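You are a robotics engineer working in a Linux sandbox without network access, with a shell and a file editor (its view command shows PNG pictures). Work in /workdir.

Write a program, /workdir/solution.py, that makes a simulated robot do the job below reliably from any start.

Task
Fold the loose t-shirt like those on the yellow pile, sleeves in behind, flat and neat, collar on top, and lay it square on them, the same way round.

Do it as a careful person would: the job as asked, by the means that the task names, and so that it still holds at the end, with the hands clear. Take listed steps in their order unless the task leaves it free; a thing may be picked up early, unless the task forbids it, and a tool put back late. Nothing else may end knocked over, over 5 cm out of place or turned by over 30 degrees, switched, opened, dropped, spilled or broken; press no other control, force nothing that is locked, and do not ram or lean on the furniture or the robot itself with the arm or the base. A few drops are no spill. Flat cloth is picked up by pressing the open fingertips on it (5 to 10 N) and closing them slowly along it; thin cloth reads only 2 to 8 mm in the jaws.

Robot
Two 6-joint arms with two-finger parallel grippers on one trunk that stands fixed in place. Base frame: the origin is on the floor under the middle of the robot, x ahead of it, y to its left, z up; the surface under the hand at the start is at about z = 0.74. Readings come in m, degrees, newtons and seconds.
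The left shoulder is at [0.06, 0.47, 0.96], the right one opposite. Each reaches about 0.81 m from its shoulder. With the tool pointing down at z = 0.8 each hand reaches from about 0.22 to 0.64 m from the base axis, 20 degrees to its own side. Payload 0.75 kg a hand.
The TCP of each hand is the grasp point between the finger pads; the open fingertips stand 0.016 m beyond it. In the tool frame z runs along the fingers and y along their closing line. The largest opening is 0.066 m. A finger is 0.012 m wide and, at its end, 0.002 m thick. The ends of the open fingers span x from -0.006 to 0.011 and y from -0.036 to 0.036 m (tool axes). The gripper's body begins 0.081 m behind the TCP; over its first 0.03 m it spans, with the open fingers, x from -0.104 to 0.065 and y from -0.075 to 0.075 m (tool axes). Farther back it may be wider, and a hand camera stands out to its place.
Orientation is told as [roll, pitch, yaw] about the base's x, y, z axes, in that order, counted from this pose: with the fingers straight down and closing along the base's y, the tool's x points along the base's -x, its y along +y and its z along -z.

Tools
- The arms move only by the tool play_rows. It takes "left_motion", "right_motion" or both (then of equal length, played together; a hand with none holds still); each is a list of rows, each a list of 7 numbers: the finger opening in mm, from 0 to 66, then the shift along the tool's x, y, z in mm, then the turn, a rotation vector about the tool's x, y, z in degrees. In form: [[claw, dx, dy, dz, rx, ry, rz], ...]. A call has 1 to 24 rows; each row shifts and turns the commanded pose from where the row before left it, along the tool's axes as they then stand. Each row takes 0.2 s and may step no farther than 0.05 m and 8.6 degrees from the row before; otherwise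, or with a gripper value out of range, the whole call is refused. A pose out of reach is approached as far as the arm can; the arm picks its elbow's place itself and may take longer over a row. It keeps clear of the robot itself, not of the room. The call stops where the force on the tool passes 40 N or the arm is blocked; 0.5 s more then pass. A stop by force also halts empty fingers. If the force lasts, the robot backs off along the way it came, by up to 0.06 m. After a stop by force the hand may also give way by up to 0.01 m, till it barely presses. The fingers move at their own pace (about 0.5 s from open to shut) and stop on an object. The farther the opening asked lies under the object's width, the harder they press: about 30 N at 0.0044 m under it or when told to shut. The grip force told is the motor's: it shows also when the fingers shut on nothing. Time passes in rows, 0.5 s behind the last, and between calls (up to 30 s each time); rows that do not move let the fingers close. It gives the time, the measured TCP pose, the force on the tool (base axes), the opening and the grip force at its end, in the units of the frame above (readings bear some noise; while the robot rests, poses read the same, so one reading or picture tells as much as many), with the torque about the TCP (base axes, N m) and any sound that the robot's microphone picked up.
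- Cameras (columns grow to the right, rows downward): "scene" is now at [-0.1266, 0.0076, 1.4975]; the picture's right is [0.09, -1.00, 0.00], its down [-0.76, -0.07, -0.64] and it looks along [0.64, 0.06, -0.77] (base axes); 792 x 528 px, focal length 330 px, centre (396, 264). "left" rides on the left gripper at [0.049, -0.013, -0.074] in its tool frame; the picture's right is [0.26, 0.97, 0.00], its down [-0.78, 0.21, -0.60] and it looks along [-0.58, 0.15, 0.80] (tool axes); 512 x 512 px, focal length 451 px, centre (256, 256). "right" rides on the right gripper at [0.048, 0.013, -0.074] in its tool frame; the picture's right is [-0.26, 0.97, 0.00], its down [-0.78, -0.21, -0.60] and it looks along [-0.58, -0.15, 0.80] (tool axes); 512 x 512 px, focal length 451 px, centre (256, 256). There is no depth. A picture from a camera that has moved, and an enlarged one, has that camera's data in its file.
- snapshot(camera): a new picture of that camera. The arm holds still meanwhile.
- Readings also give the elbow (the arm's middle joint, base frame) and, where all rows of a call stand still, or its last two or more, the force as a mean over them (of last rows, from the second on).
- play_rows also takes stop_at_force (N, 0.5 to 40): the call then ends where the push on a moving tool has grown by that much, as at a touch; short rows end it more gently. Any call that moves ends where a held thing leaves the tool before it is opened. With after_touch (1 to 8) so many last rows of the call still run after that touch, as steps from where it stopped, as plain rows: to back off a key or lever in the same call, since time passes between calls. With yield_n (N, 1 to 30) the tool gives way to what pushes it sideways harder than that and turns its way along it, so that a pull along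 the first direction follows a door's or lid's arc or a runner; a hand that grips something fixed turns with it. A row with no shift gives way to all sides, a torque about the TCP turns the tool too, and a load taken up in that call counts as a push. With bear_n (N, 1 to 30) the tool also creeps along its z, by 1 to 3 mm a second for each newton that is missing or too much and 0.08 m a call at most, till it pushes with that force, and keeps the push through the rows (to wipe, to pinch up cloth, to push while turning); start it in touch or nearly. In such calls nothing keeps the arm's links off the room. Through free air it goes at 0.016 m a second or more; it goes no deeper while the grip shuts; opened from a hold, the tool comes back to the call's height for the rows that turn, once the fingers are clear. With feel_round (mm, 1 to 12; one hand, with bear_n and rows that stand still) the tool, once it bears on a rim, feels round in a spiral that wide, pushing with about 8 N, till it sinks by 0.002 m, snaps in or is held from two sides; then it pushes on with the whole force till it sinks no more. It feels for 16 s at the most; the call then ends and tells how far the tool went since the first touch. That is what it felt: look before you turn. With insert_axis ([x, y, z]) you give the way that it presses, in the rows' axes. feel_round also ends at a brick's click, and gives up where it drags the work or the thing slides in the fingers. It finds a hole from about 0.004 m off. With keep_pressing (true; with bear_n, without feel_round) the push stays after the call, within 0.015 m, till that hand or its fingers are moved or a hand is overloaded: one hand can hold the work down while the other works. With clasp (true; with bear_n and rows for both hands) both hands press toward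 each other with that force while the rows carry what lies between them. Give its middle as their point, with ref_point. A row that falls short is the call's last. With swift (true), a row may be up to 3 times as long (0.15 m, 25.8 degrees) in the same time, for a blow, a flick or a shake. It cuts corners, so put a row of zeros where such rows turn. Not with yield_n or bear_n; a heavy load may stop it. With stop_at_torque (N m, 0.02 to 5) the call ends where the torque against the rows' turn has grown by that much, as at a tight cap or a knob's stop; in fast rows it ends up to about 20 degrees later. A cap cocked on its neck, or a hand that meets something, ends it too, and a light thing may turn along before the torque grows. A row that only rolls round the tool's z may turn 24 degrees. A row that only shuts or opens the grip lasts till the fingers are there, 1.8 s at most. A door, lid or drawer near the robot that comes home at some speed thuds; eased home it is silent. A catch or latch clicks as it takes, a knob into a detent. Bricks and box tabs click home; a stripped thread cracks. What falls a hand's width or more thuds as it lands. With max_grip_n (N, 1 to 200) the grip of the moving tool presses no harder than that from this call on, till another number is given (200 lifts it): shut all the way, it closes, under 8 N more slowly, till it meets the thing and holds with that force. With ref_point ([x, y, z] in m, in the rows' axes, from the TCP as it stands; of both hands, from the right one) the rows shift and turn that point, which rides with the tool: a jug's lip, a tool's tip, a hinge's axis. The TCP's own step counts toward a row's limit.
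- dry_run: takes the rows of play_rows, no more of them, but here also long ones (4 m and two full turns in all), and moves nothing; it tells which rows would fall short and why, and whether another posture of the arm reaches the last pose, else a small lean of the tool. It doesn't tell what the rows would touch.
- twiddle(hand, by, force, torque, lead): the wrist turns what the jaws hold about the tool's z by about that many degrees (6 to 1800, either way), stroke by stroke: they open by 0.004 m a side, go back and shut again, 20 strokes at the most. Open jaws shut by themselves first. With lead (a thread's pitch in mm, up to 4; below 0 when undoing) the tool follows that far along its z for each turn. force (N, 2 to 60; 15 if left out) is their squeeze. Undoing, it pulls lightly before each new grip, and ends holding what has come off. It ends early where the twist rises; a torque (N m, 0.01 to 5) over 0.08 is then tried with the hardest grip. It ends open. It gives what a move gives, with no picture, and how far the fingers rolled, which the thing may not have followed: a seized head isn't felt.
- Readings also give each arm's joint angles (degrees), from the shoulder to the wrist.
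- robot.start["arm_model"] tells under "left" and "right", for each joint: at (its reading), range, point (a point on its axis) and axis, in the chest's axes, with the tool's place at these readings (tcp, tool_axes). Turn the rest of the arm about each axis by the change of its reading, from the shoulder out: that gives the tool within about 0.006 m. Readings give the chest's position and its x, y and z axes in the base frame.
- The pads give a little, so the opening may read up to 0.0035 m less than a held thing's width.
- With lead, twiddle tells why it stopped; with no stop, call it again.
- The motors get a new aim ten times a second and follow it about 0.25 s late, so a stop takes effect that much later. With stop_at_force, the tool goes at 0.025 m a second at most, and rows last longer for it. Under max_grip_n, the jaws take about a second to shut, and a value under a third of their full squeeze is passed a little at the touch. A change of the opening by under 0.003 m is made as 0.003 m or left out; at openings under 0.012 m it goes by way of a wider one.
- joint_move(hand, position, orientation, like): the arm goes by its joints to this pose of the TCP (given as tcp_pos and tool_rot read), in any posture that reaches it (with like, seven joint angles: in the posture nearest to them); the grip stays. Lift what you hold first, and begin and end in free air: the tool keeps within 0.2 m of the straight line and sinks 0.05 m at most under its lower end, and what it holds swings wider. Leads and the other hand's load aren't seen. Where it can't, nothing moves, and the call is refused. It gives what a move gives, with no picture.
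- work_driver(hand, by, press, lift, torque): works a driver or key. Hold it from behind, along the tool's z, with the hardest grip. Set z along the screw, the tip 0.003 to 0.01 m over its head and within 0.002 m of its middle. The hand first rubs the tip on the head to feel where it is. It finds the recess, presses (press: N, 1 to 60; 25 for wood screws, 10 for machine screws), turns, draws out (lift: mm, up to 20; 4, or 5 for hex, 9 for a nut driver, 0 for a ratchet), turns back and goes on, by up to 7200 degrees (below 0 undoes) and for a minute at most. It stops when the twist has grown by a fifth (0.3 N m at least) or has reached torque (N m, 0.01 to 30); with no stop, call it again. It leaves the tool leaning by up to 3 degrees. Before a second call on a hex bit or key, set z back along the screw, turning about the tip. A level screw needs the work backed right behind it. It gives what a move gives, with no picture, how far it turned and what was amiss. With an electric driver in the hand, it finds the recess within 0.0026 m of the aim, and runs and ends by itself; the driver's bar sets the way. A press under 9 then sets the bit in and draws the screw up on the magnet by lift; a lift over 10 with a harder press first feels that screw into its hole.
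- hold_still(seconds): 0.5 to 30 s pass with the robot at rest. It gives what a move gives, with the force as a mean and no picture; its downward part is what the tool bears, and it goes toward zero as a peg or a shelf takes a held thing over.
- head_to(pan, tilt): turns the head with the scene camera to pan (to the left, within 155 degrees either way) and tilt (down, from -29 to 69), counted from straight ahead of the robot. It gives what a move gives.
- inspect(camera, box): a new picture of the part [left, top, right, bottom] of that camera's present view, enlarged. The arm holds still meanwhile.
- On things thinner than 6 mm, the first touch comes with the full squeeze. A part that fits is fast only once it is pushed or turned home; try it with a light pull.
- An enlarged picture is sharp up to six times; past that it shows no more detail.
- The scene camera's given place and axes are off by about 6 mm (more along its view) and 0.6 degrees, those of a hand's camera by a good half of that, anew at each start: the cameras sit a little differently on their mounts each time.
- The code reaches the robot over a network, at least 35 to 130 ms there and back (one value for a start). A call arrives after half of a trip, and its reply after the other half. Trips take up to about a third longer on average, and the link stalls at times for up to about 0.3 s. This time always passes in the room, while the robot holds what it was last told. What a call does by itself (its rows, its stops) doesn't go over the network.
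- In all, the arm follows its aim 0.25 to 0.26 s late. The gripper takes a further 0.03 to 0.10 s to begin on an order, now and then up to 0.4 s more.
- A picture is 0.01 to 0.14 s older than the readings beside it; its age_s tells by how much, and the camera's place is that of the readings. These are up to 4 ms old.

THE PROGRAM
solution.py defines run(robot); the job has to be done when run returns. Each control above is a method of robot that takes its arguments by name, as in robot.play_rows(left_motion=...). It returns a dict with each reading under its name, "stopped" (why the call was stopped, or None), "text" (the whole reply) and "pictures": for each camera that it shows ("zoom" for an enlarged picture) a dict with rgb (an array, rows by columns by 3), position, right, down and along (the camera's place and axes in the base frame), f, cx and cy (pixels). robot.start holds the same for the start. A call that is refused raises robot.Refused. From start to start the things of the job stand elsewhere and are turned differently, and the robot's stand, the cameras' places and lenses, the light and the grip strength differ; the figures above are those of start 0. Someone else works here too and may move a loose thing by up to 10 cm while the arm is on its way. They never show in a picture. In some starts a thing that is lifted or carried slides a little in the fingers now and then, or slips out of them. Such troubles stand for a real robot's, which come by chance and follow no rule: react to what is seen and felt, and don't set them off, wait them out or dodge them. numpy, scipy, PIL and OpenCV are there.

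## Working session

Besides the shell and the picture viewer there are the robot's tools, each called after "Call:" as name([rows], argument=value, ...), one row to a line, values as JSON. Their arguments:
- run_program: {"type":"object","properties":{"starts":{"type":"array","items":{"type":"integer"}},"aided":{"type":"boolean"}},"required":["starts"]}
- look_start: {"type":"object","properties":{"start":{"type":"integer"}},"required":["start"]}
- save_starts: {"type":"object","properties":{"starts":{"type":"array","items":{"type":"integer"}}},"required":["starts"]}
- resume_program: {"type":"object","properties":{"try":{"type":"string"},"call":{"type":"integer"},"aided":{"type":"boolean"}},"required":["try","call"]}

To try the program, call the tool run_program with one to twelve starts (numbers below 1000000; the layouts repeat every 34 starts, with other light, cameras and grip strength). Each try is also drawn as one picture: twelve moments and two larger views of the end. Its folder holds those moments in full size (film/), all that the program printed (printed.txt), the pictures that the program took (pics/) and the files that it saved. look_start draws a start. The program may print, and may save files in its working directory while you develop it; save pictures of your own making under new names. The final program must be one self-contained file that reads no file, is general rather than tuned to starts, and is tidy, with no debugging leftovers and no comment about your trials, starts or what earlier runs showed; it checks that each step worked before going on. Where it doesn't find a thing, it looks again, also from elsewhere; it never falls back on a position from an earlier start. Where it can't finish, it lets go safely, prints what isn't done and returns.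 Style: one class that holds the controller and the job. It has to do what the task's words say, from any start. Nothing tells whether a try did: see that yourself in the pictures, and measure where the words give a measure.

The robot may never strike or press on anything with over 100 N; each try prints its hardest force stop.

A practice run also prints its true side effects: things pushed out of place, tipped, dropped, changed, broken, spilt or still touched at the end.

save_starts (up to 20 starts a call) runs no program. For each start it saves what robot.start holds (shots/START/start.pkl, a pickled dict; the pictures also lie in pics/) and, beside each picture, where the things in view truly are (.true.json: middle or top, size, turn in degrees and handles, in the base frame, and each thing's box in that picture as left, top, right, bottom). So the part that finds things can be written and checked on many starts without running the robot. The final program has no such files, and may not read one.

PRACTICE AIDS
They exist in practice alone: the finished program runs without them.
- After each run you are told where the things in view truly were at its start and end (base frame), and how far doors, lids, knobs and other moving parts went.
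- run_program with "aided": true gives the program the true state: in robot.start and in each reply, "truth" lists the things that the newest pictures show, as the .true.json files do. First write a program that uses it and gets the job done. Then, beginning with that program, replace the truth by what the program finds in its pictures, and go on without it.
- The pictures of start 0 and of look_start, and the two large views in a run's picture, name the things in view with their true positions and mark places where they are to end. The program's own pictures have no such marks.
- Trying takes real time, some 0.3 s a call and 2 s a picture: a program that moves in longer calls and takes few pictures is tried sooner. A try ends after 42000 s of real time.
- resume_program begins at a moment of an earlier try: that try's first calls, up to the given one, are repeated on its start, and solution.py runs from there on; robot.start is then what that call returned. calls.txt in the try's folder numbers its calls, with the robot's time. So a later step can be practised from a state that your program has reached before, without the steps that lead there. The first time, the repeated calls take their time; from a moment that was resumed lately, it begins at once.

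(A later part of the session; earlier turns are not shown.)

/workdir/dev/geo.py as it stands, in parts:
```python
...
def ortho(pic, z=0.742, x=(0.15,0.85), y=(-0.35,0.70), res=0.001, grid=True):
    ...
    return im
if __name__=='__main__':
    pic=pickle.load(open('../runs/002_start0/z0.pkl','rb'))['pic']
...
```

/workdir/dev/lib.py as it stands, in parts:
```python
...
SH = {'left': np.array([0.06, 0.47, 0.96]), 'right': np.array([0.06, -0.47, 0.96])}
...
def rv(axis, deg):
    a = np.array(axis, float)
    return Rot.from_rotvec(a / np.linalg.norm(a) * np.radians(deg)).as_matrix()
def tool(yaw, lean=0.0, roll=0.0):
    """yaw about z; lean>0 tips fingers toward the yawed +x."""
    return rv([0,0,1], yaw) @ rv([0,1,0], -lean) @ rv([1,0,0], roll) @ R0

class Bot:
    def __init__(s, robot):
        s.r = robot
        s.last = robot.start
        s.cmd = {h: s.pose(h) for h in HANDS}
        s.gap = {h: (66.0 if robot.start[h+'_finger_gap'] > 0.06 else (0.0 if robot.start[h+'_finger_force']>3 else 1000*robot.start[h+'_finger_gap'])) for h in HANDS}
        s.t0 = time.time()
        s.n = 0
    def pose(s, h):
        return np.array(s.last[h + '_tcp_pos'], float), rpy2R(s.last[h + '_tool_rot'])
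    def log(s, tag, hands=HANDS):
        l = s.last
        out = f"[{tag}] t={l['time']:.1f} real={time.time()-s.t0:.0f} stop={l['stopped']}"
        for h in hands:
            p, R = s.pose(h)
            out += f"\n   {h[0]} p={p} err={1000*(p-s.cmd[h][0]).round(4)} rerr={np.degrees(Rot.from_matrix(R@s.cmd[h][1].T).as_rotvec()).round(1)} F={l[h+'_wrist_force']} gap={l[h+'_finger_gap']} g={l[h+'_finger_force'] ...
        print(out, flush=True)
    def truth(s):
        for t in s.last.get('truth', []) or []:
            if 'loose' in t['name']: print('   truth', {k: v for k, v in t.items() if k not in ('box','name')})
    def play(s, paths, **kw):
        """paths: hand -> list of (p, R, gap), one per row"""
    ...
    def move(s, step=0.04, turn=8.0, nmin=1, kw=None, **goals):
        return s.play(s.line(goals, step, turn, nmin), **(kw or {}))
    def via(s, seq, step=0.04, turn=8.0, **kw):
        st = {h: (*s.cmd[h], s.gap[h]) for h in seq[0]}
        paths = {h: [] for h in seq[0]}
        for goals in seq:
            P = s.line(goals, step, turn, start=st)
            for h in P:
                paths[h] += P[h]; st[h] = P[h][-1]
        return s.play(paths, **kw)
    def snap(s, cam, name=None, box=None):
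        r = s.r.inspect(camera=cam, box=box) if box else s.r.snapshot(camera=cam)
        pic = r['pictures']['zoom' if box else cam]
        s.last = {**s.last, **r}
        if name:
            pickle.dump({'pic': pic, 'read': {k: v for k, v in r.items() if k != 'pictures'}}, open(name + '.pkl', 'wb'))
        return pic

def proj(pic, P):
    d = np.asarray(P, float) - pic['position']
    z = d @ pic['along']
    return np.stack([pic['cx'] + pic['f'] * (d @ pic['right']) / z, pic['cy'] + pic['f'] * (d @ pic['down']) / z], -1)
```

```bash
cd /workdir/dev; python3 - <<'EOF'
import pickle
T={}
for s in range(20):
    d=pickle.load(open(f'../shots/{s}/start.pkl','rb'))
    T[s]=[round(x,3) for x in d['left_tcp_pos']+d['right_tcp_pos']]
open('ids.py','w').write('IDS='+repr(T)+'''
def start_id(robot):
    v=np.array(robot.start['left_tcp_pos']+robot.start['right_tcp_pos'])
    return min(IDS,key=lambda s:np.abs(np.array(IDS[s])-v).sum())
''')
EOF
cat > lib2.py <<'EOF'
import builtins
_LOG = open('log.txt', 'w')
def print(*a, **k):
    builtins.print(*a, file=_LOG, flush=True)
UP = np.array([0, 0, 1.0]); ZT = 0.741; REACH = 0.597
def dirv(deg): return np.array([np.cos(np.radians(deg)), np.sin(np.radians(deg)), 0.0])
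def reach_ok(h, tip, R): return np.linalg.norm(tip - 0.216 * R[:, 2] - SH[h]) <= REACH
def leaned(h, tip, R):
    d = tip - SH[h]; d[2] = 0; ax = np.cross(d, UP)
    for a in range(0, 70):
        Q = rv(ax, a) @ R if a else R
        if reach_ok(h, tip, Q): break
    return Q
def level(h, tip, yaw):
    sg = np.sign((tip - SH[h]) @ dirv(yaw))
    for a in range(0, 50):
        Q = tool(yaw, sg * a)
        if reach_ok(h, tip, Q): break
    return Q
def P(tip, R, g): return (np.array(tip) - 0.016 * R[:, 2], R, g)
class Frame:
    def __init__(s, o, yaw): s.o = np.array([o[0], o[1], ZT]); s.yaw = yaw; s.U = dirv(yaw); s.V = dirv(yaw + 90)
    def __call__(s, u, v, z=0.0): return s.o + u * s.U + v * s.V + z * UP
PARK = {'left': ([0.28, 0.49, 1.06], tool(0), None), 'right': ([0.30, -0.30, 1.05], tool(0), None)}
class Job(Bot):
    k = 0
    def look(s, name, park=True):
        if park: s.move(step=0.048, turn=8.5, **PARK)
        if not hasattr(s, 'box'):
            s.last = s.r.head_to(pan=15, tilt=50)
            pic = s.snap('scene')
            uv = proj(pic, [[0.2, -0.25, .74], [0.2, 0.6, .74], [0.76, -0.25, .74], [0.7, 0.6, .82]])
            s.box = [int(max(0, uv[:, 0].min())), int(max(0, uv[:, 1].min())), int(min(791, uv[:, 0].max())), int(min(527, uv[:, 1].max()))]
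        s.k += 1
        pic = s.snap('scene', f'v{s.k:02d}_{name}', box=s.box); s.log(name); s.truth()
        return pic
    def hand(s, h, name):
        s.k += 1
        return s.snap(h, f'v{s.k:02d}_{name}_{h}')
    def pinch(s, G, press=0.011, rows=6, pics=True):
        """G: hand -> dict(pt (still finger), out (unit, toward the moving finger), w (m), R)"""
        mid = {h: g['pt'] + g['out'] * g['w'] / 2 for h, g in G.items()}
        s.via([{h: P(mid[h] + 0.07 * UP, leaned(h, mid[h] + 0.07 * UP, g['R']), g['w'] * 1000) for h, g in G.items()},
               {h: P(mid[h] + 0.022 * UP, g['R'], g['w'] * 1000) for h, g in G.items()}], step=0.045)
        s.log('above', G)
        if pics:
            for h in G: s.hand(h, 'above')
        paths = {}
        for h, g in G.items():
            w = g['w'] * 1000
            path = [P(mid[h] + z * UP, g['R'], w) for z in (0.008, -0.003, -press, -press)]
            for k in range(1, rows + 1):
                f = k / rows
                path.append(P(mid[h] - g['out'] * (g['w'] / 2 - 0.002) * f * g.get('shift', 1) - press * UP, g['R'], w * (1 - f)))
            paths[h] = path
        s.play(paths); s.log('pinched', G)
        if pics:
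            for h in G: s.hand(h, 'pinched')
    def arc(s, G, n=14, hk=0.75, zend=0.012):
        """G: hand -> dict(pt, to, R, Rend)"""
        paths = {}
        for h, g in G.items():
            a, b = g['pt'], g['to']; d = np.linalg.norm(b - a) / 2
            w = Rot.from_matrix(g['R'].T @ g['Rend']).as_rotvec()
            path = []
            for k in range(1, n + 1):
                f = k / n; t = np.pi * f
                c = 0.5 * (f + (1 - np.cos(t)) / 2)
                tip = a + (b - a) * c + UP * (hk * d * np.sin(t) + zend * f + 0.004 * (1 - f))
                path.append(P(tip, leaned(h, tip, g['R'] @ Rot.from_rotvec(w * f).as_matrix()), 0))
            paths[h] = path
        s.play(paths); s.log('arc', G)
    def release(s, G, w=26):
        paths = {}
        for h, g in G.items():
            p, R = s.cmd[h]; tip = p + 0.016 * R[:, 2]
            d = g['to'] - g['pt']; d /= np.linalg.norm(d)
            pts = [(tip + d * 0.004, w / 2), (tip + d * 0.008, w), (tip + d * 0.012 + UP * 0.004, w), (tip + d * 0.02 + UP * 0.02, w), (tip + d * 0.02 + UP * 0.05, w), (tip + UP * 0.085, w)]
            paths[h] = [P(q, leaned(h, q, R), gg) for q, gg in pts]
        s.play(paths); s.log('released', G)
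    def fold(s, G, name, n=14, hk=0.75):
        s.pinch(G); s.arc(G, n, hk)
        s.look(name + '_held', park=False)
        s.release(G)
EOF
cat > e3.py <<'EOF'
def run(robot):
    sid = start_id(robot); print('start', sid)
    b = Job(robot)
    S = Frame((0.2485, 0.028), 5.0)
    b.look('start')
    F = 0.088
    own = {1: 'left', -1: 'right'}; other = {1: 'right', -1: 'left'}
    def sleeve(sd, u=0.315, v=0.196, w=0.03):
        h = own[sd]; pt = S(u, sd * v); R = level(h, pt + sd * S.V * w / 2, S.yaw)
        return {h: dict(pt=pt, out=sd * S.V, w=w, R=R, Rend=tool(S.yaw), to=S(u, sd * (2 * F - v + 0.007)))}
    def hem_own(sd, u=0.03, v=0.132, w=0.028):
        h = own[sd]; pt = S(u, sd * v)
        return {h: dict(pt=pt, out=sd * S.V, w=w, R=tool(S.yaw), Rend=tool(S.yaw), to=S(u, sd * (2 * F - v + 0.007)))}
    def hem_along(sd, u=0.05, v=0.152, w=0.028):
        h = other[sd]; pt = S(u, sd * v); R = level(h, pt, S.yaw + sd * 90)
        return {h: dict(pt=pt, out=-S.U, w=w, R=R, Rend=tool(S.yaw + sd * 90, 40), to=S(u, sd * (2 * F - v + 0.007)))}
    def hem_diag(sd, u, v=0.138, w=0.028):
        h = other[sd]; pt = S(u, sd * v); yaw = S.yaw + sd * 45; out = dirv(yaw + sd * 90); R = level(h, pt + out * w / 2, yaw)
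        return {h: dict(pt=pt, out=out, w=w, R=R, Rend=tool(S.yaw), to=S(u, sd * (2 * F - v + 0.007)))}
    if sid == 0:
        for sd in (1, -1):
            b.fold({**sleeve(sd), **hem_along(sd)}, 'side'); b.look('side')
    elif sid == 1:
        b.fold({**sleeve(1), **hem_diag(1, 0.07)}, 'side'); b.look('side')
        b.fold({**sleeve(-1), **hem_diag(-1, 0.035)}, 'side'); b.look('side')
    elif sid == 2:
        b.fold(sleeve(1), 'sl'); b.look('sl')
        b.fold(hem_own(1), 'hem', n=8); b.look('hem')
        b.fold(sleeve(-1), 'sl'); b.look('sl')
    elif sid == 3:
        b.fold(hem_own(1), 'hem', n=8); b.look('hem')
        b.fold(hem_own(1, u=0.22), 'mid', n=8); b.look('mid')
    elif sid == 4:
        b.fold({**sleeve(-1), **hem_diag(-1, 0.035)}, 'side', hk=0.95); b.look('side')
        b.fold({**sleeve(1), **hem_diag(1, 0.07)}, 'side', hk=0.55); b.look('side')
    elif sid == 5:
        T = Frame((0.27, 0.0), 0.0)
        pts = {'left': (0.27, 0.11), 'right': (0.12, -0.12)}
        b.via([{h: P(S(*uv, z), leaned(h, S(*uv, z), tool(0)), 40) for h, uv in pts.items()} for z in (0.07, 0.02, -0.008)], step=0.04)
        b.log('press')
        b.via([{h: P(T(*uv, z), leaned(h, T(*uv, z), tool(-5)), 40) for h, uv in pts.items()} for z in (-0.008, 0.03)], step=0.012)
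        b.log('slid'); b.look('slid')
        S = T
        b.fold({**sleeve(1), **hem_diag(1, 0.04)}, 'side'); b.look('side')
EOF
cat lib.py ids.py lib2.py e3.py > ../solution.py
cat > fake.py <<'EOF'
"""A kinematic stand-in that checks row limits and catches crashes before a real run."""
import pickle, sys, os, numpy as np
from scipy.spatial.transform import Rotation as Rot
R0=np.diag([-1.,1,-1])
class Fake:
    class Refused(Exception): pass
    def __init__(s,sid):
        s.start=pickle.load(open(f'/workdir/shots/{sid}/start.pkl','rb')); s.st=dict(s.start); s.t=0; s.n=0
        s.p={h:np.array(s.start[h+'_tcp_pos']) for h in('left','right')}
        s.R={h:Rot.from_euler('xyz',s.start[h+'_tool_rot'],degrees=True).as_matrix()@R0 for h in s.p}
    def rep(s,pics={}):
        d=dict(s.st); d['time']=s.t; d['pictures']=pics; s.n+=1
        for h in s.p:
            d[h+'_tcp_pos']=list(s.p[h]); d[h+'_tool_rot']=list(Rot.from_matrix(s.R[h]@R0).as_euler('xyz',degrees=True))
        return d
    def play_rows(s,left_motion=None,right_motion=None,**k):
        if left_motion and right_motion: assert len(left_motion)==len(right_motion)
        for h,m in(('left',left_motion),('right',right_motion)):
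            if not m: continue
            assert 1<=len(m)<=24; n=len(m)
            for r in m:
                lim=3 if k.get('swift') else 1
                assert 0<=r[0]<=66,r
                assert np.linalg.norm(r[1:4])<=50*lim,(h,r)
                assert np.linalg.norm(r[4:])<=8.6*lim or (np.abs(r[1:6]).max()<1e-6 and abs(r[6])<=24),(h,r)
                s.p[h]=s.p[h]+s.R[h]@np.array(r[1:4])/1000; s.R[h]=s.R[h]@Rot.from_rotvec(np.radians(r[4:])).as_matrix()
                w=s.p[h]-0.2*s.R[h][:,2]-[0.06,0.47 if h=='left' else -0.47,0.96]
                if np.linalg.norm(w)>0.606: sys.stderr.write(f'  reach {h} {s.p[h].round(3)} {np.linalg.norm(w):.3f}\n')
                B=np.array([[x,y,z] for x in(-.104,.065) for y in(-.075,.075) for z in(-.081,-.111)])@s.R[h].T+s.p[h]
                if B[:,1].max()>0.615: sys.stderr.write(f'  wall {h} {s.p[h].round(3)}\n')
                if B[:,2].min()<0.745: sys.stderr.write(f'  table {h} {s.p[h].round(3)} {B[:,2].min():.3f}\n')
            s.st[h+'_finger_gap']=max(m[-1][0],3.5)/1000
        s.t+=0.2*n+0.7
        return s.rep()
    def head_to(s,**k): return s.rep()
    def hold_still(s,seconds): s.t+=seconds; return s.rep()
    def snapshot(s,camera): return s.rep({camera:s.start['pictures'][camera]})
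    def inspect(s,camera,box): return s.rep({'zoom':s.start['pictures'][camera]})
if __name__=='__main__':
    os.makedirs('/tmp/fk',exist_ok=True); os.chdir('/tmp/fk')
    for sid in sys.argv[1:]:
        g={}; exec(compile(open('/workdir/solution.py').read(),'solution','exec'),g)
        f=Fake(int(sid)); g['run'](f); print(sid,'time',round(f.t,1),'calls',f.n)
EOF
python3 fake.py 0 1 2 3 4 5
```

```text
0 time 32.1 calls 26
1 time 32.3 calls 26
2 time 43.0 calls 31
3 time 27.5 calls 22
4 time 32.1 calls 26
5 time 26.7 calls 19
```

Call:
run_program(starts=[0,1,2,3,4,5], aided=true)

```text
start 0: the program ran to its end; ended at 35 s after 26 calls; force stops 0; side effects: none; picture: runs/004_start0/film.png
truly, at the start (base frame, m): loose t-shirt middle [0.479, 0.049, 0.742], its own corners (two of the hem, then the upper outer ends) [[0.263, -0.138, 0.742], [0.234, 0.194, 0.742], [0.572, 0.31, 0.743], [0.616, -0.193, 0.743]], the middle of its top edge [0.681, 0.066, 0.742], 100% lying open; folded t-shirt middle [0.484, 0.467, 0.792], turned -77.0 degrees; folded t-shirt middle [0.49, 0.464, 0.771], turned -76.0 degrees
truly, at the end (base frame, m): loose t-shirt middle [0.473, 0.046, 0.749], its own corners (two of the hem, then the upper outer ends) [[0.279, -0.003, 0.766], [0.273, 0.074, 0.762], [0.591, 0.05, 0.749], [0.572, 0.044, 0.778]], the middle of its top edge [0.667, 0.067, 0.742], 42% lying open; watch strap box middle [0.328, -0.442, 0.748], turned -86.0 degrees; folded t-shirt middle [0.484, 0.467, 0.792], turned -77.0 degrees; earphone box middle [0.428, -0.442, 0.748], turned -95.0 degrees; folded t-shirt middle [0.49, 0.464, 0.771], turned -76.0 degrees; folded t-shirt middle [0.494, 0.473, 0.75], turned -78.0 degrees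; kraft mailer left inner wall middle [0.343, -0.587, 0.741], turned to 0.0 degrees (shut 90.0, open 0.0); kraft mailer left wall top middle [0.343, -0.618, 0.741], turned to 0.0 degrees (shut 90.0, open 0.0)
truly, parts that move: kraft mailer left inner wall turns from 90 (shut) to 0 (open) degrees: 0 at the start, 0 to 0 on the way, 0 at the end; kraft mailer left wall top turns from 90 (shut) to 0 (open) degrees: 0 at the start, 0 to 0 on the way, 0 at the end

start 1: the program ran to its end; ended at 34 s after 26 calls; force stops 0; side effects: none; picture: runs/004_start1/film.png
truly, at the start (base frame, m): loose t-shirt middle [0.479, 0.049, 0.742], its own corners (two of the hem, then the upper outer ends) [[0.263, -0.138, 0.742], [0.234, 0.194, 0.742], [0.572, 0.31, 0.743], [0.616, -0.193, 0.743]], the middle of its top edge [0.681, 0.066, 0.742], 100% lying open; folded t-shirt middle [0.481, 0.433, 0.792], turned -86.0 degrees; folded t-shirt middle [0.487, 0.43, 0.771], turned -85.0 degrees; watch strap box middle [0.328, -0.442, 0.748], turned -86.0 degrees; earphone box middle [0.428, -0.442, 0.748], turned -95.0 degrees; folded t-shirt middle [0.493, 0.434, 0.75], turned -88.0 degrees
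truly, at the end (base frame, m): loose t-shirt middle [0.471, 0.042, 0.742], its own corners (two of the hem, then the upper outer ends) [[0.258, -0.121, 0.745], [0.224, 0.181, 0.742], [0.557, 0.302, 0.741], [0.607, -0.198, 0.742]], the middle of its top edge [0.673, 0.061, 0.742], 100% lying open; folded t-shirt middle [0.481, 0.433, 0.792], turned -86.0 degrees; watch strap box middle [0.328, -0.442, 0.748], turned -86.0 degrees; folded t-shirt middle [0.487, 0.43, 0.771], turned -85.0 degrees; earphone box middle [0.428, -0.442, 0.748], turned -95.0 degrees; folded t-shirt middle [0.493, 0.434, 0.75], turned -88.0 degrees; kraft mailer left inner wall middle [0.343, -0.587, 0.741], turned to 0.0 degrees (shut 90.0, open 0.0)
truly, parts that move: kraft mailer left inner wall turns from 90 (shut) to 0 (open) degrees: 0 at the start, 0 to 0 on the way, 0 at the end; kraft mailer left wall top turns from 90 (shut) to 0 (open) degrees: 0 at the start, 0 to 0 on the way, 0 at the end

start 2: the program ran to its end; ended at 47 s after 31 calls; force stops 1, the hardest at 46 N; side effects: none; picture: runs/004_start2/film.png
truly, at the start (base frame, m): loose t-shirt middle [0.479, 0.049, 0.742], its own corners (two of the hem, then the upper outer ends) [[0.263, -0.138, 0.742], [0.234, 0.194, 0.742], [0.572, 0.31, 0.743], [0.616, -0.193, 0.743]], the middle of its top edge [0.681, 0.066, 0.742], 100% lying open; folded t-shirt middle [0.478, 0.44, 0.792], turned -89.0 degrees; folded t-shirt middle [0.485, 0.434, 0.771], turned -88.0 degrees; watch strap box middle [0.328, -0.442, 0.748], turned -86.0 degrees; earphone box middle [0.428, -0.442, 0.748], turned -95.0 degrees; folded t-shirt middle [0.487, 0.438, 0.75], turned -91.0 degrees
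truly, at the end (base frame, m): loose t-shirt middle [0.483, 0.05, 0.748], its own corners (two of the hem, then the upper outer ends) [[0.267, -0.052, 0.747], [0.294, 0.184, 0.742], [0.551, 0.066, 0.75], [0.547, 0.033, 0.762]], the middle of its top edge [0.683, 0.072, 0.742], 55% lying open; watch strap box middle [0.328, -0.442, 0.748], turned -86.0 degrees; folded t-shirt middle [0.478, 0.44, 0.792], turned -89.0 degrees; folded t-shirt middle [0.485, 0.434, 0.771], turned -88.0 degrees; earphone box middle [0.428, -0.442, 0.748], turned -95.0 degrees; folded t-shirt middle [0.487, 0.438, 0.75], turned -91.0 degrees; kraft mailer left inner wall middle [0.343, -0.587, 0.741], turned to 0.0 degrees (shut 90.0, open 0.0); kraft mailer left wall top middle [0.343, -0.618, 0.741], turned to 0.0 degrees (shut 90.0, open 0.0)
truly, parts that move: kraft mailer left inner wall turns from 90 (shut) to 0 (open) degrees: 0 at the start, 0 to 0 on the way, 0 at the end; kraft mailer left wall top turns from 90 (shut) to 0 (open) degrees: 0 at the start, 0 to 0 on the way, 0 at the end

start 3: the program ran to its end; ended at 29 s after 22 calls; force stops 0; side effects: none; picture: runs/004_start3/film.png
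truly, at the start (base frame, m): loose t-shirt middle [0.479, 0.049, 0.742], its own corners (two of the hem, then the upper outer ends) [[0.263, -0.138, 0.742], [0.234, 0.194, 0.742], [0.572, 0.31, 0.743], [0.616, -0.193, 0.743]], the middle of its top edge [0.681, 0.066, 0.742], 100% lying open; folded t-shirt middle [0.472, 0.479, 0.792], turned -103.0 degrees; folded t-shirt middle [0.473, 0.466, 0.771], turned -102.0 degrees
truly, at the end (base frame, m): loose t-shirt middle [0.472, 0.043, 0.744], its own corners (two of the hem, then the upper outer ends) [[0.258, -0.133, 0.742], [0.238, 0.11, 0.755], [0.537, 0.297, 0.742], [0.611, -0.19, 0.742]], the middle of its top edge [0.674, 0.07, 0.742], 95% lying open; folded t-shirt middle [0.472, 0.479, 0.792], turned -103.0 degrees; watch strap box middle [0.328, -0.442, 0.748], turned -86.0 degrees; folded t-shirt middle [0.473, 0.466, 0.771], turned -102.0 degrees; earphone box middle [0.428, -0.442, 0.748], turned -95.0 degrees; folded t-shirt middle [0.48, 0.472, 0.75], turned -105.0 degrees; kraft mailer left inner wall middle [0.343, -0.587, 0.741], turned to 0.0 degrees (shut 90.0, open 0.0); kraft mailer left wall top middle [0.343, -0.618, 0.741], turned to 0.0 degrees (shut 90.0, open 0.0)
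truly, parts that move: kraft mailer left inner wall turns from 90 (shut) to 0 (open) degrees: 0 at the start, 0 to 0 on the way, 0 at the end; kraft mailer left wall top turns from 90 (shut) to 0 (open) degrees: 0 at the start, 0 to 0 on the way, 0 at the end

start 4: the program ran to its end; ended at 35 s after 26 calls; force stops 0; side effects: none; picture: runs/004_start4/film.png
truly, at the start (base frame, m): loose t-shirt middle [0.479, 0.049, 0.742], its own corners (two of the hem, then the upper outer ends) [[0.263, -0.138, 0.742], [0.234, 0.194, 0.742], [0.572, 0.31, 0.743], [0.616, -0.193, 0.743]], the middle of its top edge [0.681, 0.066, 0.742], 100% lying open; folded t-shirt middle [0.431, 0.459, 0.792], turned -110.0 degrees; folded t-shirt middle [0.431, 0.45, 0.771], turned -108.0 degrees; folded t-shirt middle [0.438, 0.456, 0.75], turned -111.0 degrees
truly, at the end (base frame, m): loose t-shirt middle [0.47, 0.028, 0.749], its own corners (two of the hem, then the upper outer ends) [[0.274, -0.075, 0.759], [0.242, 0.066, 0.743], [0.538, 0.068, 0.766], [0.555, 0.031, 0.759]], the middle of its top edge [0.665, 0.063, 0.742], 50% lying open; folded t-shirt middle [0.431, 0.459, 0.792], turned -110.0 degrees; folded t-shirt middle [0.431, 0.45, 0.771], turned -108.0 degrees; watch strap box middle [0.328, -0.442, 0.748], turned -86.0 degrees; folded t-shirt middle [0.438, 0.456, 0.75], turned -111.0 degrees; earphone box middle [0.428, -0.442, 0.748], turned -95.0 degrees; kraft mailer left inner wall middle [0.343, -0.587, 0.741], turned to 0.0 degrees (shut 90.0, open 0.0); kraft mailer left wall top middle [0.343, -0.618, 0.741], turned to 0.0 degrees (shut 90.0, open 0.0)
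truly, parts that move: kraft mailer left inner wall turns from 90 (shut) to 0 (open) degrees: 0 at the start, 0 to 0 on the way, 0 at the end; kraft mailer left wall top turns from 90 (shut) to 0 (open) degrees: 0 at the start, 0 to 0 on the way, 0 at the end

start 5: the program ran to its end; ended at 28 s after 19 calls; force stops 0; side effects: none; picture: runs/004_start5/film.png
truly, at the start (base frame, m): loose t-shirt middle [0.479, 0.049, 0.742], its own corners (two of the hem, then the upper outer ends) [[0.263, -0.138, 0.742], [0.234, 0.194, 0.742], [0.572, 0.31, 0.743], [0.616, -0.193, 0.743]], the middle of its top edge [0.681, 0.066, 0.742], 100% lying open; watch strap box middle [0.328, -0.442, 0.748], turned -86.0 degrees; folded t-shirt middle [0.441, 0.445, 0.792], turned -90.0 degrees; earphone box middle [0.428, -0.442, 0.748], turned -95.0 degrees; folded t-shirt middle [0.448, 0.439, 0.771], turned -89.0 degrees
truly, at the end (base frame, m): loose t-shirt middle [0.485, 0.0, 0.744], its own corners (two of the hem, then the upper outer ends) [[0.258, -0.159, 0.742], [0.291, 0.056, 0.762], [0.568, 0.238, 0.745], [0.603, -0.242, 0.742]], the middle of its top edge [0.688, 0.011, 0.742], 94% lying open; folded t-shirt middle [0.441, 0.445, 0.792], turned -90.0 degrees; folded t-shirt middle [0.448, 0.439, 0.771], turned -89.0 degrees; watch strap box middle [0.328, -0.442, 0.748], turned -86.0 degrees; folded t-shirt middle [0.451, 0.443, 0.75], turned -91.0 degrees; earphone box middle [0.428, -0.442, 0.748], turned -95.0 degrees; kraft mailer left inner wall middle [0.343, -0.587, 0.741], turned to 0.0 degrees (shut 90.0, open 0.0)
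truly, parts that move: kraft mailer left inner wall turns from 90 (shut) to 0 (open) degrees: 0 at the start, 0 to 0 on the way, 0 at the end; kraft mailer left wall top turns from 90 (shut) to 0 (open) degrees: 0 at the start, 0 to 0 on the way, 0 at the end
```

```bash
cd /workdir/dev; cat > show.py <<'EOF'
"""show.py out cols height mode patterns... ; mode raw|ortho; patterns are globs of pkl files under runs/"""
import sys, glob, pickle, numpy as np, cv2
from geo import ortho
def load(f): return pickle.load(open(f,'rb'))['pic']
def sheet(ims, names, cols, h, out):
    ims=[cv2.resize(i,(int(i.shape[1]*h/i.shape[0]),h),interpolation=cv2.INTER_AREA if i.shape[0]>h else cv2.INTER_CUBIC) for i in ims]
    for i,n in zip(ims,names): cv2.putText(i,n,(4,h-6),0,0.45,(255,255,255),1,cv2.LINE_AA)
    rows=[np.hstack(ims[i:i+cols]) for i in range(0,len(ims),cols)]
    W=max(r.shape[1] for r in rows)
    cv2.imwrite('/workdir/view/'+out,np.vstack([np.pad(r,((0,0),(0,W-r.shape[1]),(0,0))) for r in rows])[...,::-1])
def bright(im):
    g=np.clip(190/max(np.percentile(im[...,0],97),1),0.8,2.0)
    return np.clip(im*g,0,255).astype(np.uint8)
if __name__=='__main__':
    out,cols,h,mode=sys.argv[1],int(sys.argv[2]),int(sys.argv[3]),sys.argv[4]
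    files=[f for p in sys.argv[5:] for f in sorted(glob.glob('/workdir/runs/'+p+'.pkl'),key=lambda f:(int(f.split('/')[-2].split('start')[1].split('_')[0]) if 'start' in f.split('/')[-2] else 0,f))]
    ims=[]
    for f in files:
        p=load(f)
        if mode=='raw': im=p['rgb']
        elif mode=='ortho': im=ortho(p,z=0.748,x=(0.2,0.75),y=(-0.24,0.32))
        elif mode=='strip': im=ortho(p,z=0.75,x=(0.2,0.75),y=(-0.16,0.22))
        elif mode=='pile': im=ortho(p,z=0.81,x=(0.22,0.68),y=(0.24,0.66))
        elif mode=='packet': im=ortho(p,z=0.755,x=(0.2,0.75),y=(-0.15,0.35))
        ims.append(bright(im))
    sheet(ims,[f.split('/')[-2].split('start')[-1]+':'+f.split('/')[-1][:-4] for f in files],cols,h,out)
EOF
for s in 0 1 2 3 4 5; do echo == $s; grep -A2 -E "^\[(pinched|arc)|STOPPED" ../runs/004_start$s/log.txt | grep -v -E "^--|^\[(rel|side|sl|hem|mid)" | cut -c1-150; done; python3 show.py a.png 4 400 ortho '004_start*/v*_side' '004_start*/v*_sl' '004_start*/v*_hem' '004_start*/v*_mid' '004_start*/v*_slid'
```

```text
== 0
[pinched] t=10.3 real=126 stop=None
   l p=[0.5487 0.2545 0.7576] err=[ 3.7  1.8 11.6] rerr=[-0.9 -1.1  0.2] F=[-6.6, 5.1, 9.3] gap=0.0049 g=0.9
   r p=[0.2786 0.1824 0.761 ] err=[-5.2  6.8 17.1] rerr=[ 2.1 -0.7 -0. ] F=[2.4, 7.7, 9.9] gap=0.0053 g=5.2
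[arc] t=14.1 real=293 stop=None
   l p=[0.5593 0.0454 0.7714] err=[-0.4 -0.3  3.2] rerr=[-0.2  0.2 -0.1] F=[3.2, -2.4, 0.8] gap=0.0018 g=29.7
   r p=[0.2891 0.057  0.7684] err=[-7.4  4.   3.1] rerr=[ 0.8 -0.   0.4] F=[2.8, 7.3, 3.2] gap=0.0053 g=4.5
[pinched] t=26.1 real=433 stop=None
   r p=[ 0.5783 -0.1451  0.759 ] err=[-0.1 -3.2 13. ] rerr=[ 1.  -0.8 -0.2] F=[-10.1, -8.8, 8.9] gap=0.0024 g=14.2
   l p=[ 0.307  -0.1171  0.7559] err=[-2.3 -1.4 10.3] rerr=[-0.7 -0.4 -0. ] F=[-5.6, 10.0, 6.7] gap=0.0024 g=9.8
[arc] t=29.9 real=506 stop=None
   r p=[0.5519 0.057  0.7715] err=[-2.1 -3.7  6.4] rerr=[ 0.4 -0.1 -0.2] F=[-1.0, -1.4, 2.1] gap=0.0024 g=14.3
   l p=[0.301  0.0127 0.7658] err=[0.9 1.  0.5] rerr=[ 0.1 -0.3 -0.3] F=[1.5, -1.9, 0.3] gap=0.0024 g=9.9
== 1
[pinched] t=8.8 real=39 stop=None
   l p=[0.546  0.2641 0.7604] err=[ 1.  11.4 14.4] rerr=[-0.8 -0.1 -0.3] F=[-0.1, 0.4, 1.8] gap=0.0305 g=0.0
   r p=[0.2928 0.1754 0.7666] err=[-6.9  8.5 22.6] rerr=[ 0.2 -0.4 -0.1] F=[0.3, -0.3, 1.5] gap=0.028 g=0.1
[arc] t=12.4 real=85 stop=None
   l p=[0.5592 0.0578 0.7854] err=[-0.5 12.1 17.2] rerr=[-0.4 -0.1  0.1] F=[1.7, -1.2, 1.1] gap=0.0 g=26.3
   r p=[0.3051 0.0856 0.7834] err=[-8.9  7.4 14.4] rerr=[-0.5 -0.3  0.6] F=[2.4, 6.0, 0.2] gap=0.0 g=25.8
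[pinched] t=25.0 real=203 stop=None
   r p=[ 0.5696 -0.134   0.7657] err=[-8.8  7.9 19.7] rerr=[0.4 0.2 0.3] F=[-9.5, -7.0, 1.5] gap=0.0 g=25.7
   l p=[ 0.2887 -0.0983  0.7598] err=[-3.3  7.9 14. ] rerr=[-0.6 -0.4 -0.4] F=[2.1, -11.8, 7.9] gap=0.0 g=2.1
[arc] t=28.9 real=278 stop=None
   r p=[0.5474 0.069  0.7898] err=[-6.6  8.3 24.7] rerr=[ 0.2 -0.1 -0.2] F=[2.8, 1.8, 1.5] gap=0.0 g=25.8
   l p=[0.2853 0.0027 0.7661] err=[-2.  16.5 -2.9] rerr=[ 1.4  0.2 -0.4] F=[2.8, -5.8, -2.1] gap=0.0 g=0.1
== 2
[pinched] t=9.8 real=93 stop=None
   l p=[0.5505 0.2521 0.7578] err=[ 5.5 -0.6 11.8] rerr=[-0.9 -1.2  0.2] F=[-6.9, 4.8, 11.1] gap=0.002 g=18.0
[arc] t=13.4 real=214 stop=None
   l p=[0.5623 0.045  0.7754] err=[ 2.6 -0.7  7.2] rerr=[-0.4  0.  -0.1] F=[2.8, -1.4, 2.0] gap=0.002 g=17.7
STOPPED stopped in row 10 (left hand): the force on the tool passed its limit at 46 N (the readings are from after the stop); the commanded pose is no
[pinched] t=24.3 real=349 stop=stopped in row 10 (left hand): the force on the tool passed its limit at 46 N (the readings are from after the stop); t
   l p=[0.2693 0.1769 0.7564] err=[0. 0. 0.] rerr=[0. 0. 0.] F=[0.3, -1.2, 0.7] gap=0.0065 g=2.1
[arc] t=26.7 real=363 stop=None
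   l p=[0.2739 0.0851 0.7714] err=[-0.   3.7  2.4] rerr=[0.4 0.  0.1] F=[-1.1, 4.2, 1.8] gap=0.0 g=22.8
[pinched] t=37.7 real=426 stop=None
   r p=[ 0.5808 -0.146   0.7575] err=[ 2.4 -4.1 11.5] rerr=[ 0.8 -0.9 -0.4] F=[-4.5, -4.5, 10.1] gap=0.0055 g=0.2
[arc] t=41.6 real=485 stop=None
   r p=[0.5523 0.0529 0.7635] err=[-1.7 -7.8 -1.6] rerr=[-0.3  0.4 -0.3] F=[-5.1, -5.5, 2.5] gap=0.0015 g=33.0
== 3
[pinched] t=9.3 real=136 stop=None
   l p=[0.2727 0.1605 0.7588] err=[ 6.  -3.6 12.8] rerr=[-1.6 -1.   0.1] F=[-4.3, 7.4, 18.3] gap=0.0038 g=8.6
[arc] t=11.7 real=235 stop=None
   l p=[0.2765 0.0837 0.773 ] err=[2.6 2.3 4. ] rerr=[-0.2 -0.   0.1] F=[-1.7, 4.3, 1.5] gap=0.0035 g=7.3
[pinched] t=22.2 real=377 stop=None
   l p=[0.4613 0.1789 0.7586] err=[ 5.3 -1.8 12.6] rerr=[-1.  -0.8  0.2] F=[-4.9, 6.8, 10.9] gap=0.0 g=25.9
[arc] t=24.5 real=400 stop=None
   l p=[0.4638 0.0964 0.7717] err=[ 0.6 -1.6  2.7] rerr=[-0.2  0.4  0.2] F=[-5.4, 6.1, 1.8] gap=0.0 g=25.6
== 4
[pinched] t=11.5 real=121 stop=None
   r p=[ 0.5815 -0.1446  0.7598] err=[ 3.1 -2.7 13.8] rerr=[ 1.1 -0.8 -0.1] F=[-12.0, -8.1, 9.2] gap=0.0046 g=0.1
   l p=[ 0.2918 -0.1162  0.7586] err=[ -0.2 -10.   12.8] rerr=[-1.  -1.  -0.5] F=[3.0, -11.1, 11.0] gap=0.0036 g=0.1
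[arc] t=15.2 real=289 stop=None
   r p=[0.553  0.0565 0.7728] err=[-1.  -4.2  7.7] rerr=[ 0.2  0.2 -0.2] F=[-10.1, -11.2, 3.8] gap=0.0012 g=33.5
   l p=[ 0.2844 -0.0143  0.7604] err=[-2.9 -0.5 -8.6] rerr=[ 1.1 -0.1 -0.7] F=[3.6, -7.6, 0.9] gap=0.001 g=32.5
[pinched] t=26.6 real=426 stop=None
   l p=[0.5489 0.2514 0.7577] err=[ 3.9 -1.3 11.7] rerr=[-0.5 -1.  -0. ] F=[-6.1, 4.8, 8.0] gap=0.002 g=4.8
   r p=[0.2956 0.1723 0.7604] err=[-4.1  5.4 16.4] rerr=[ 1.7 -1.2  0.8] F=[-2.3, 2.8, 9.9] gap=0.0016 g=33.1
[arc] t=30.3 real=497 stop=None
   l p=[0.5616 0.0434 0.7732] err=[ 1.9 -2.3  5. ] rerr=[-0.1 -0.1  0. ] F=[3.5, -1.8, 1.4] gap=0.0018 g=4.8
   r p=[0.3101 0.0732 0.7636] err=[-3.9 -5.  -5.4] rerr=[-0.4 -0.3  0.3] F=[-1.6, -2.0, 2.4] gap=0.0 g=25.1
== 5
[pinched] t=18.8 real=229 stop=None
   l p=[0.5896 0.1986 0.756 ] err=[ 4.6  0.6 10. ] rerr=[-0.6 -0.4  0.5] F=[-10.3, 7.1, 6.2] gap=0.0011 g=1.3
   r p=[0.3012 0.1447 0.7566] err=[-3.5  9.2 11.6] rerr=[ 1.3 -0.9  0.3] F=[2.2, 11.9, 9.2] gap=0.0021 g=8.2
[arc] t=22.3 real=343 stop=None
   l p=[ 0.5811 -0.0055  0.7746] err=[2.5 1.6 8.2] rerr=[-0.3 -0.5  0.1] F=[1.7, -1.0, 0.9] gap=0.0009 g=0.1
   r p=[0.3085 0.0438 0.7626] err=[-1.5 -1.2 -6.4] rerr=[-0.8 -0.3  0.4] F=[-1.3, -3.5, 0.2] gap=0.0021 g=8.0
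```

View /workdir/view/a.png

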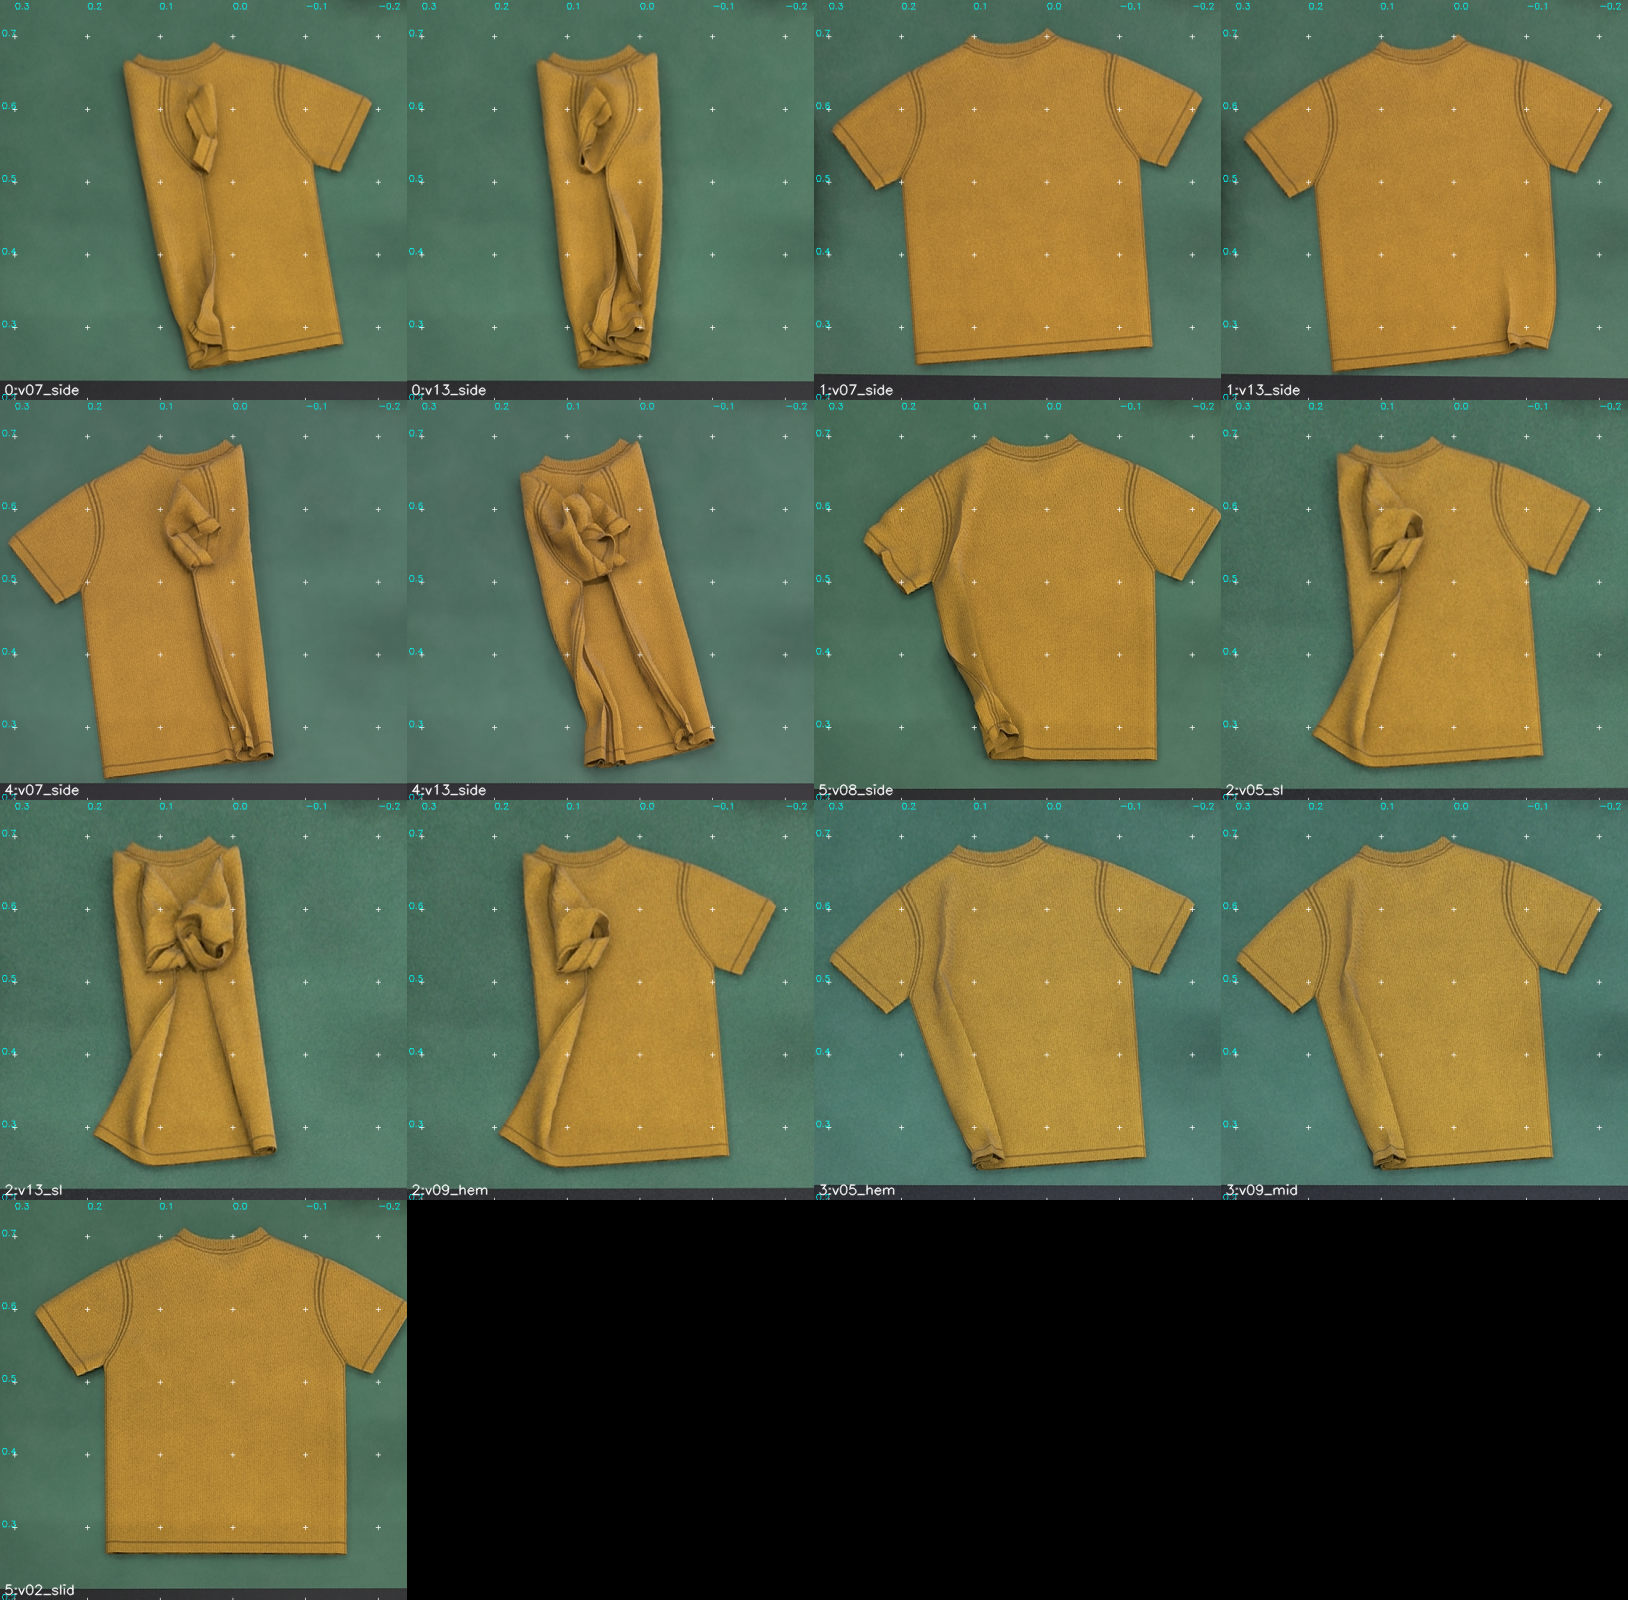

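```bash
cd /workdir/dev; head -22 ../runs/004_start1/log.txt | cut -c1-170; head -12 ../runs/004_start1/calls.txt;  head -12 ../runs/004_start0/calls.txt | tail -7; python3 show.py a.png 6 300 raw '004_start[015]/v0[2-6]*_left' '004_start[015]/v0[2-6]*_right' '004_start2/v0[67]*_left' '004_start3/v0[23]*_left' '004_start4/v0[2-5]*_left'
```

```text
start 1
[start] t=3.6 real=9 stop=None
   l p=[0.2836 0.4902 1.0575] err=[ 3.6  0.2 -2.5] rerr=[-1.   0.2  0.1] F=[4.1, 0.0, 2.5] gap=0.0661 g=0.1
   r p=[ 0.3005 -0.2979  1.0474] err=[ 0.5  2.1 -2.6] rerr=[-0.   0.5  0.2] F=[3.7, 3.4, 1.1] gap=0.0661 g=0.0
   truth {'centre': [0.479, 0.049, 0.742], 'corners': [[0.234, 0.194, 0.742], [0.263, -0.138, 0.742], [0.616, -0.193, 0.743], [0.572, 0.31, 0.743]], 'top_z': 0.748, 'own_
[above] t=7.4 real=19 stop=None
   l p=[0.5451 0.2651 0.7846] err=[ 1.2 -0.6  5.6] rerr=[-0.7  0.1 -0.3] F=[-2.7, 1.3, 1.6] gap=0.0305 g=0.0
   r p=[0.2929 0.1748 0.7782] err=[2.4 0.2 1.2] rerr=[-0.3 -0.2 -0.2] F=[-0.4, -4.2, 1.1] gap=0.028 g=0.1
[pinched] t=8.8 real=39 stop=None
   l p=[0.546  0.2641 0.7604] err=[ 1.  11.4 14.4] rerr=[-0.8 -0.1 -0.3] F=[-0.1, 0.4, 1.8] gap=0.0305 g=0.0
   r p=[0.2928 0.1754 0.7666] err=[-6.9  8.5 22.6] rerr=[ 0.2 -0.4 -0.1] F=[0.3, -0.3, 1.5] gap=0.028 g=0.1
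[arc] t=12.4 real=85 stop=None
   l p=[0.5592 0.0578 0.7854] err=[-0.5 12.1 17.2] rerr=[-0.4 -0.1  0.1] F=[1.7, -1.2, 1.1] gap=0.0 g=26.3
   r p=[0.3051 0.0856 0.7834] err=[-8.9  7.4 14.4] rerr=[-0.5 -0.3  0.6] F=[2.4, 6.0, 0.2] gap=0.0 g=25.8
[side_held] t=12.4 real=87 stop=None
   l p=[0.5592 0.0578 0.7854] err=[-0.5 12.1 17.2] rerr=[-0.4 -0.1  0.1] F=[1.7, -1.2, 1.1] gap=0.0 g=26.3
   r p=[0.3051 0.0856 0.7834] err=[-8.9  7.4 14.4] rerr=[-0.5 -0.3  0.6] F=[2.4, 6.0, 0.2] gap=0.0 g=25.8
   truth {'centre': [0.479, 0.049, 0.742], 'corners': [[0.234, 0.194, 0.742], [0.263, -0.138, 0.742], [0.616, -0.193, 0.743], [0.569, 0.309, 0.742]], 'top_z': 0.748, 'own
[released] t=14.6 real=110 stop=None
   l p=[0.5532 0.0601 0.8367] err=[ -6.3  14.2 -16.4] rerr=[1.  1.8 0.2] F=[3.3, -3.6, -2.2] gap=0.0263 g=0.0
   r p=[0.3056 0.0851 0.8742] err=[-8.1  7.4 20.3] rerr=[ 0.2 -0.3  0. ] F=[-4.8, -9.6, -1.1] gap=0.0255 g=0.1
[side] t=17.6 real=121 stop=None
1 2.3 s play_rows
2 3.6 s head_to
3 3.8 s snapshot
4 3.9 s inspect
5 7.4 s play_rows
6 7.5 s snapshot
7 7.7 s snapshot
8 8.8 s play_rows
9 8.9 s snapshot
10 9.0 s snapshot
11 12.4 s play_rows
12 12.6 s inspect
6 7.3 s snapshot
7 7.4 s snapshot
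8 10.3 s play_rows
9 10.4 s snapshot
10 10.6 s snapshot
11 14.1 s play_rows
12 14.2 s inspect
```

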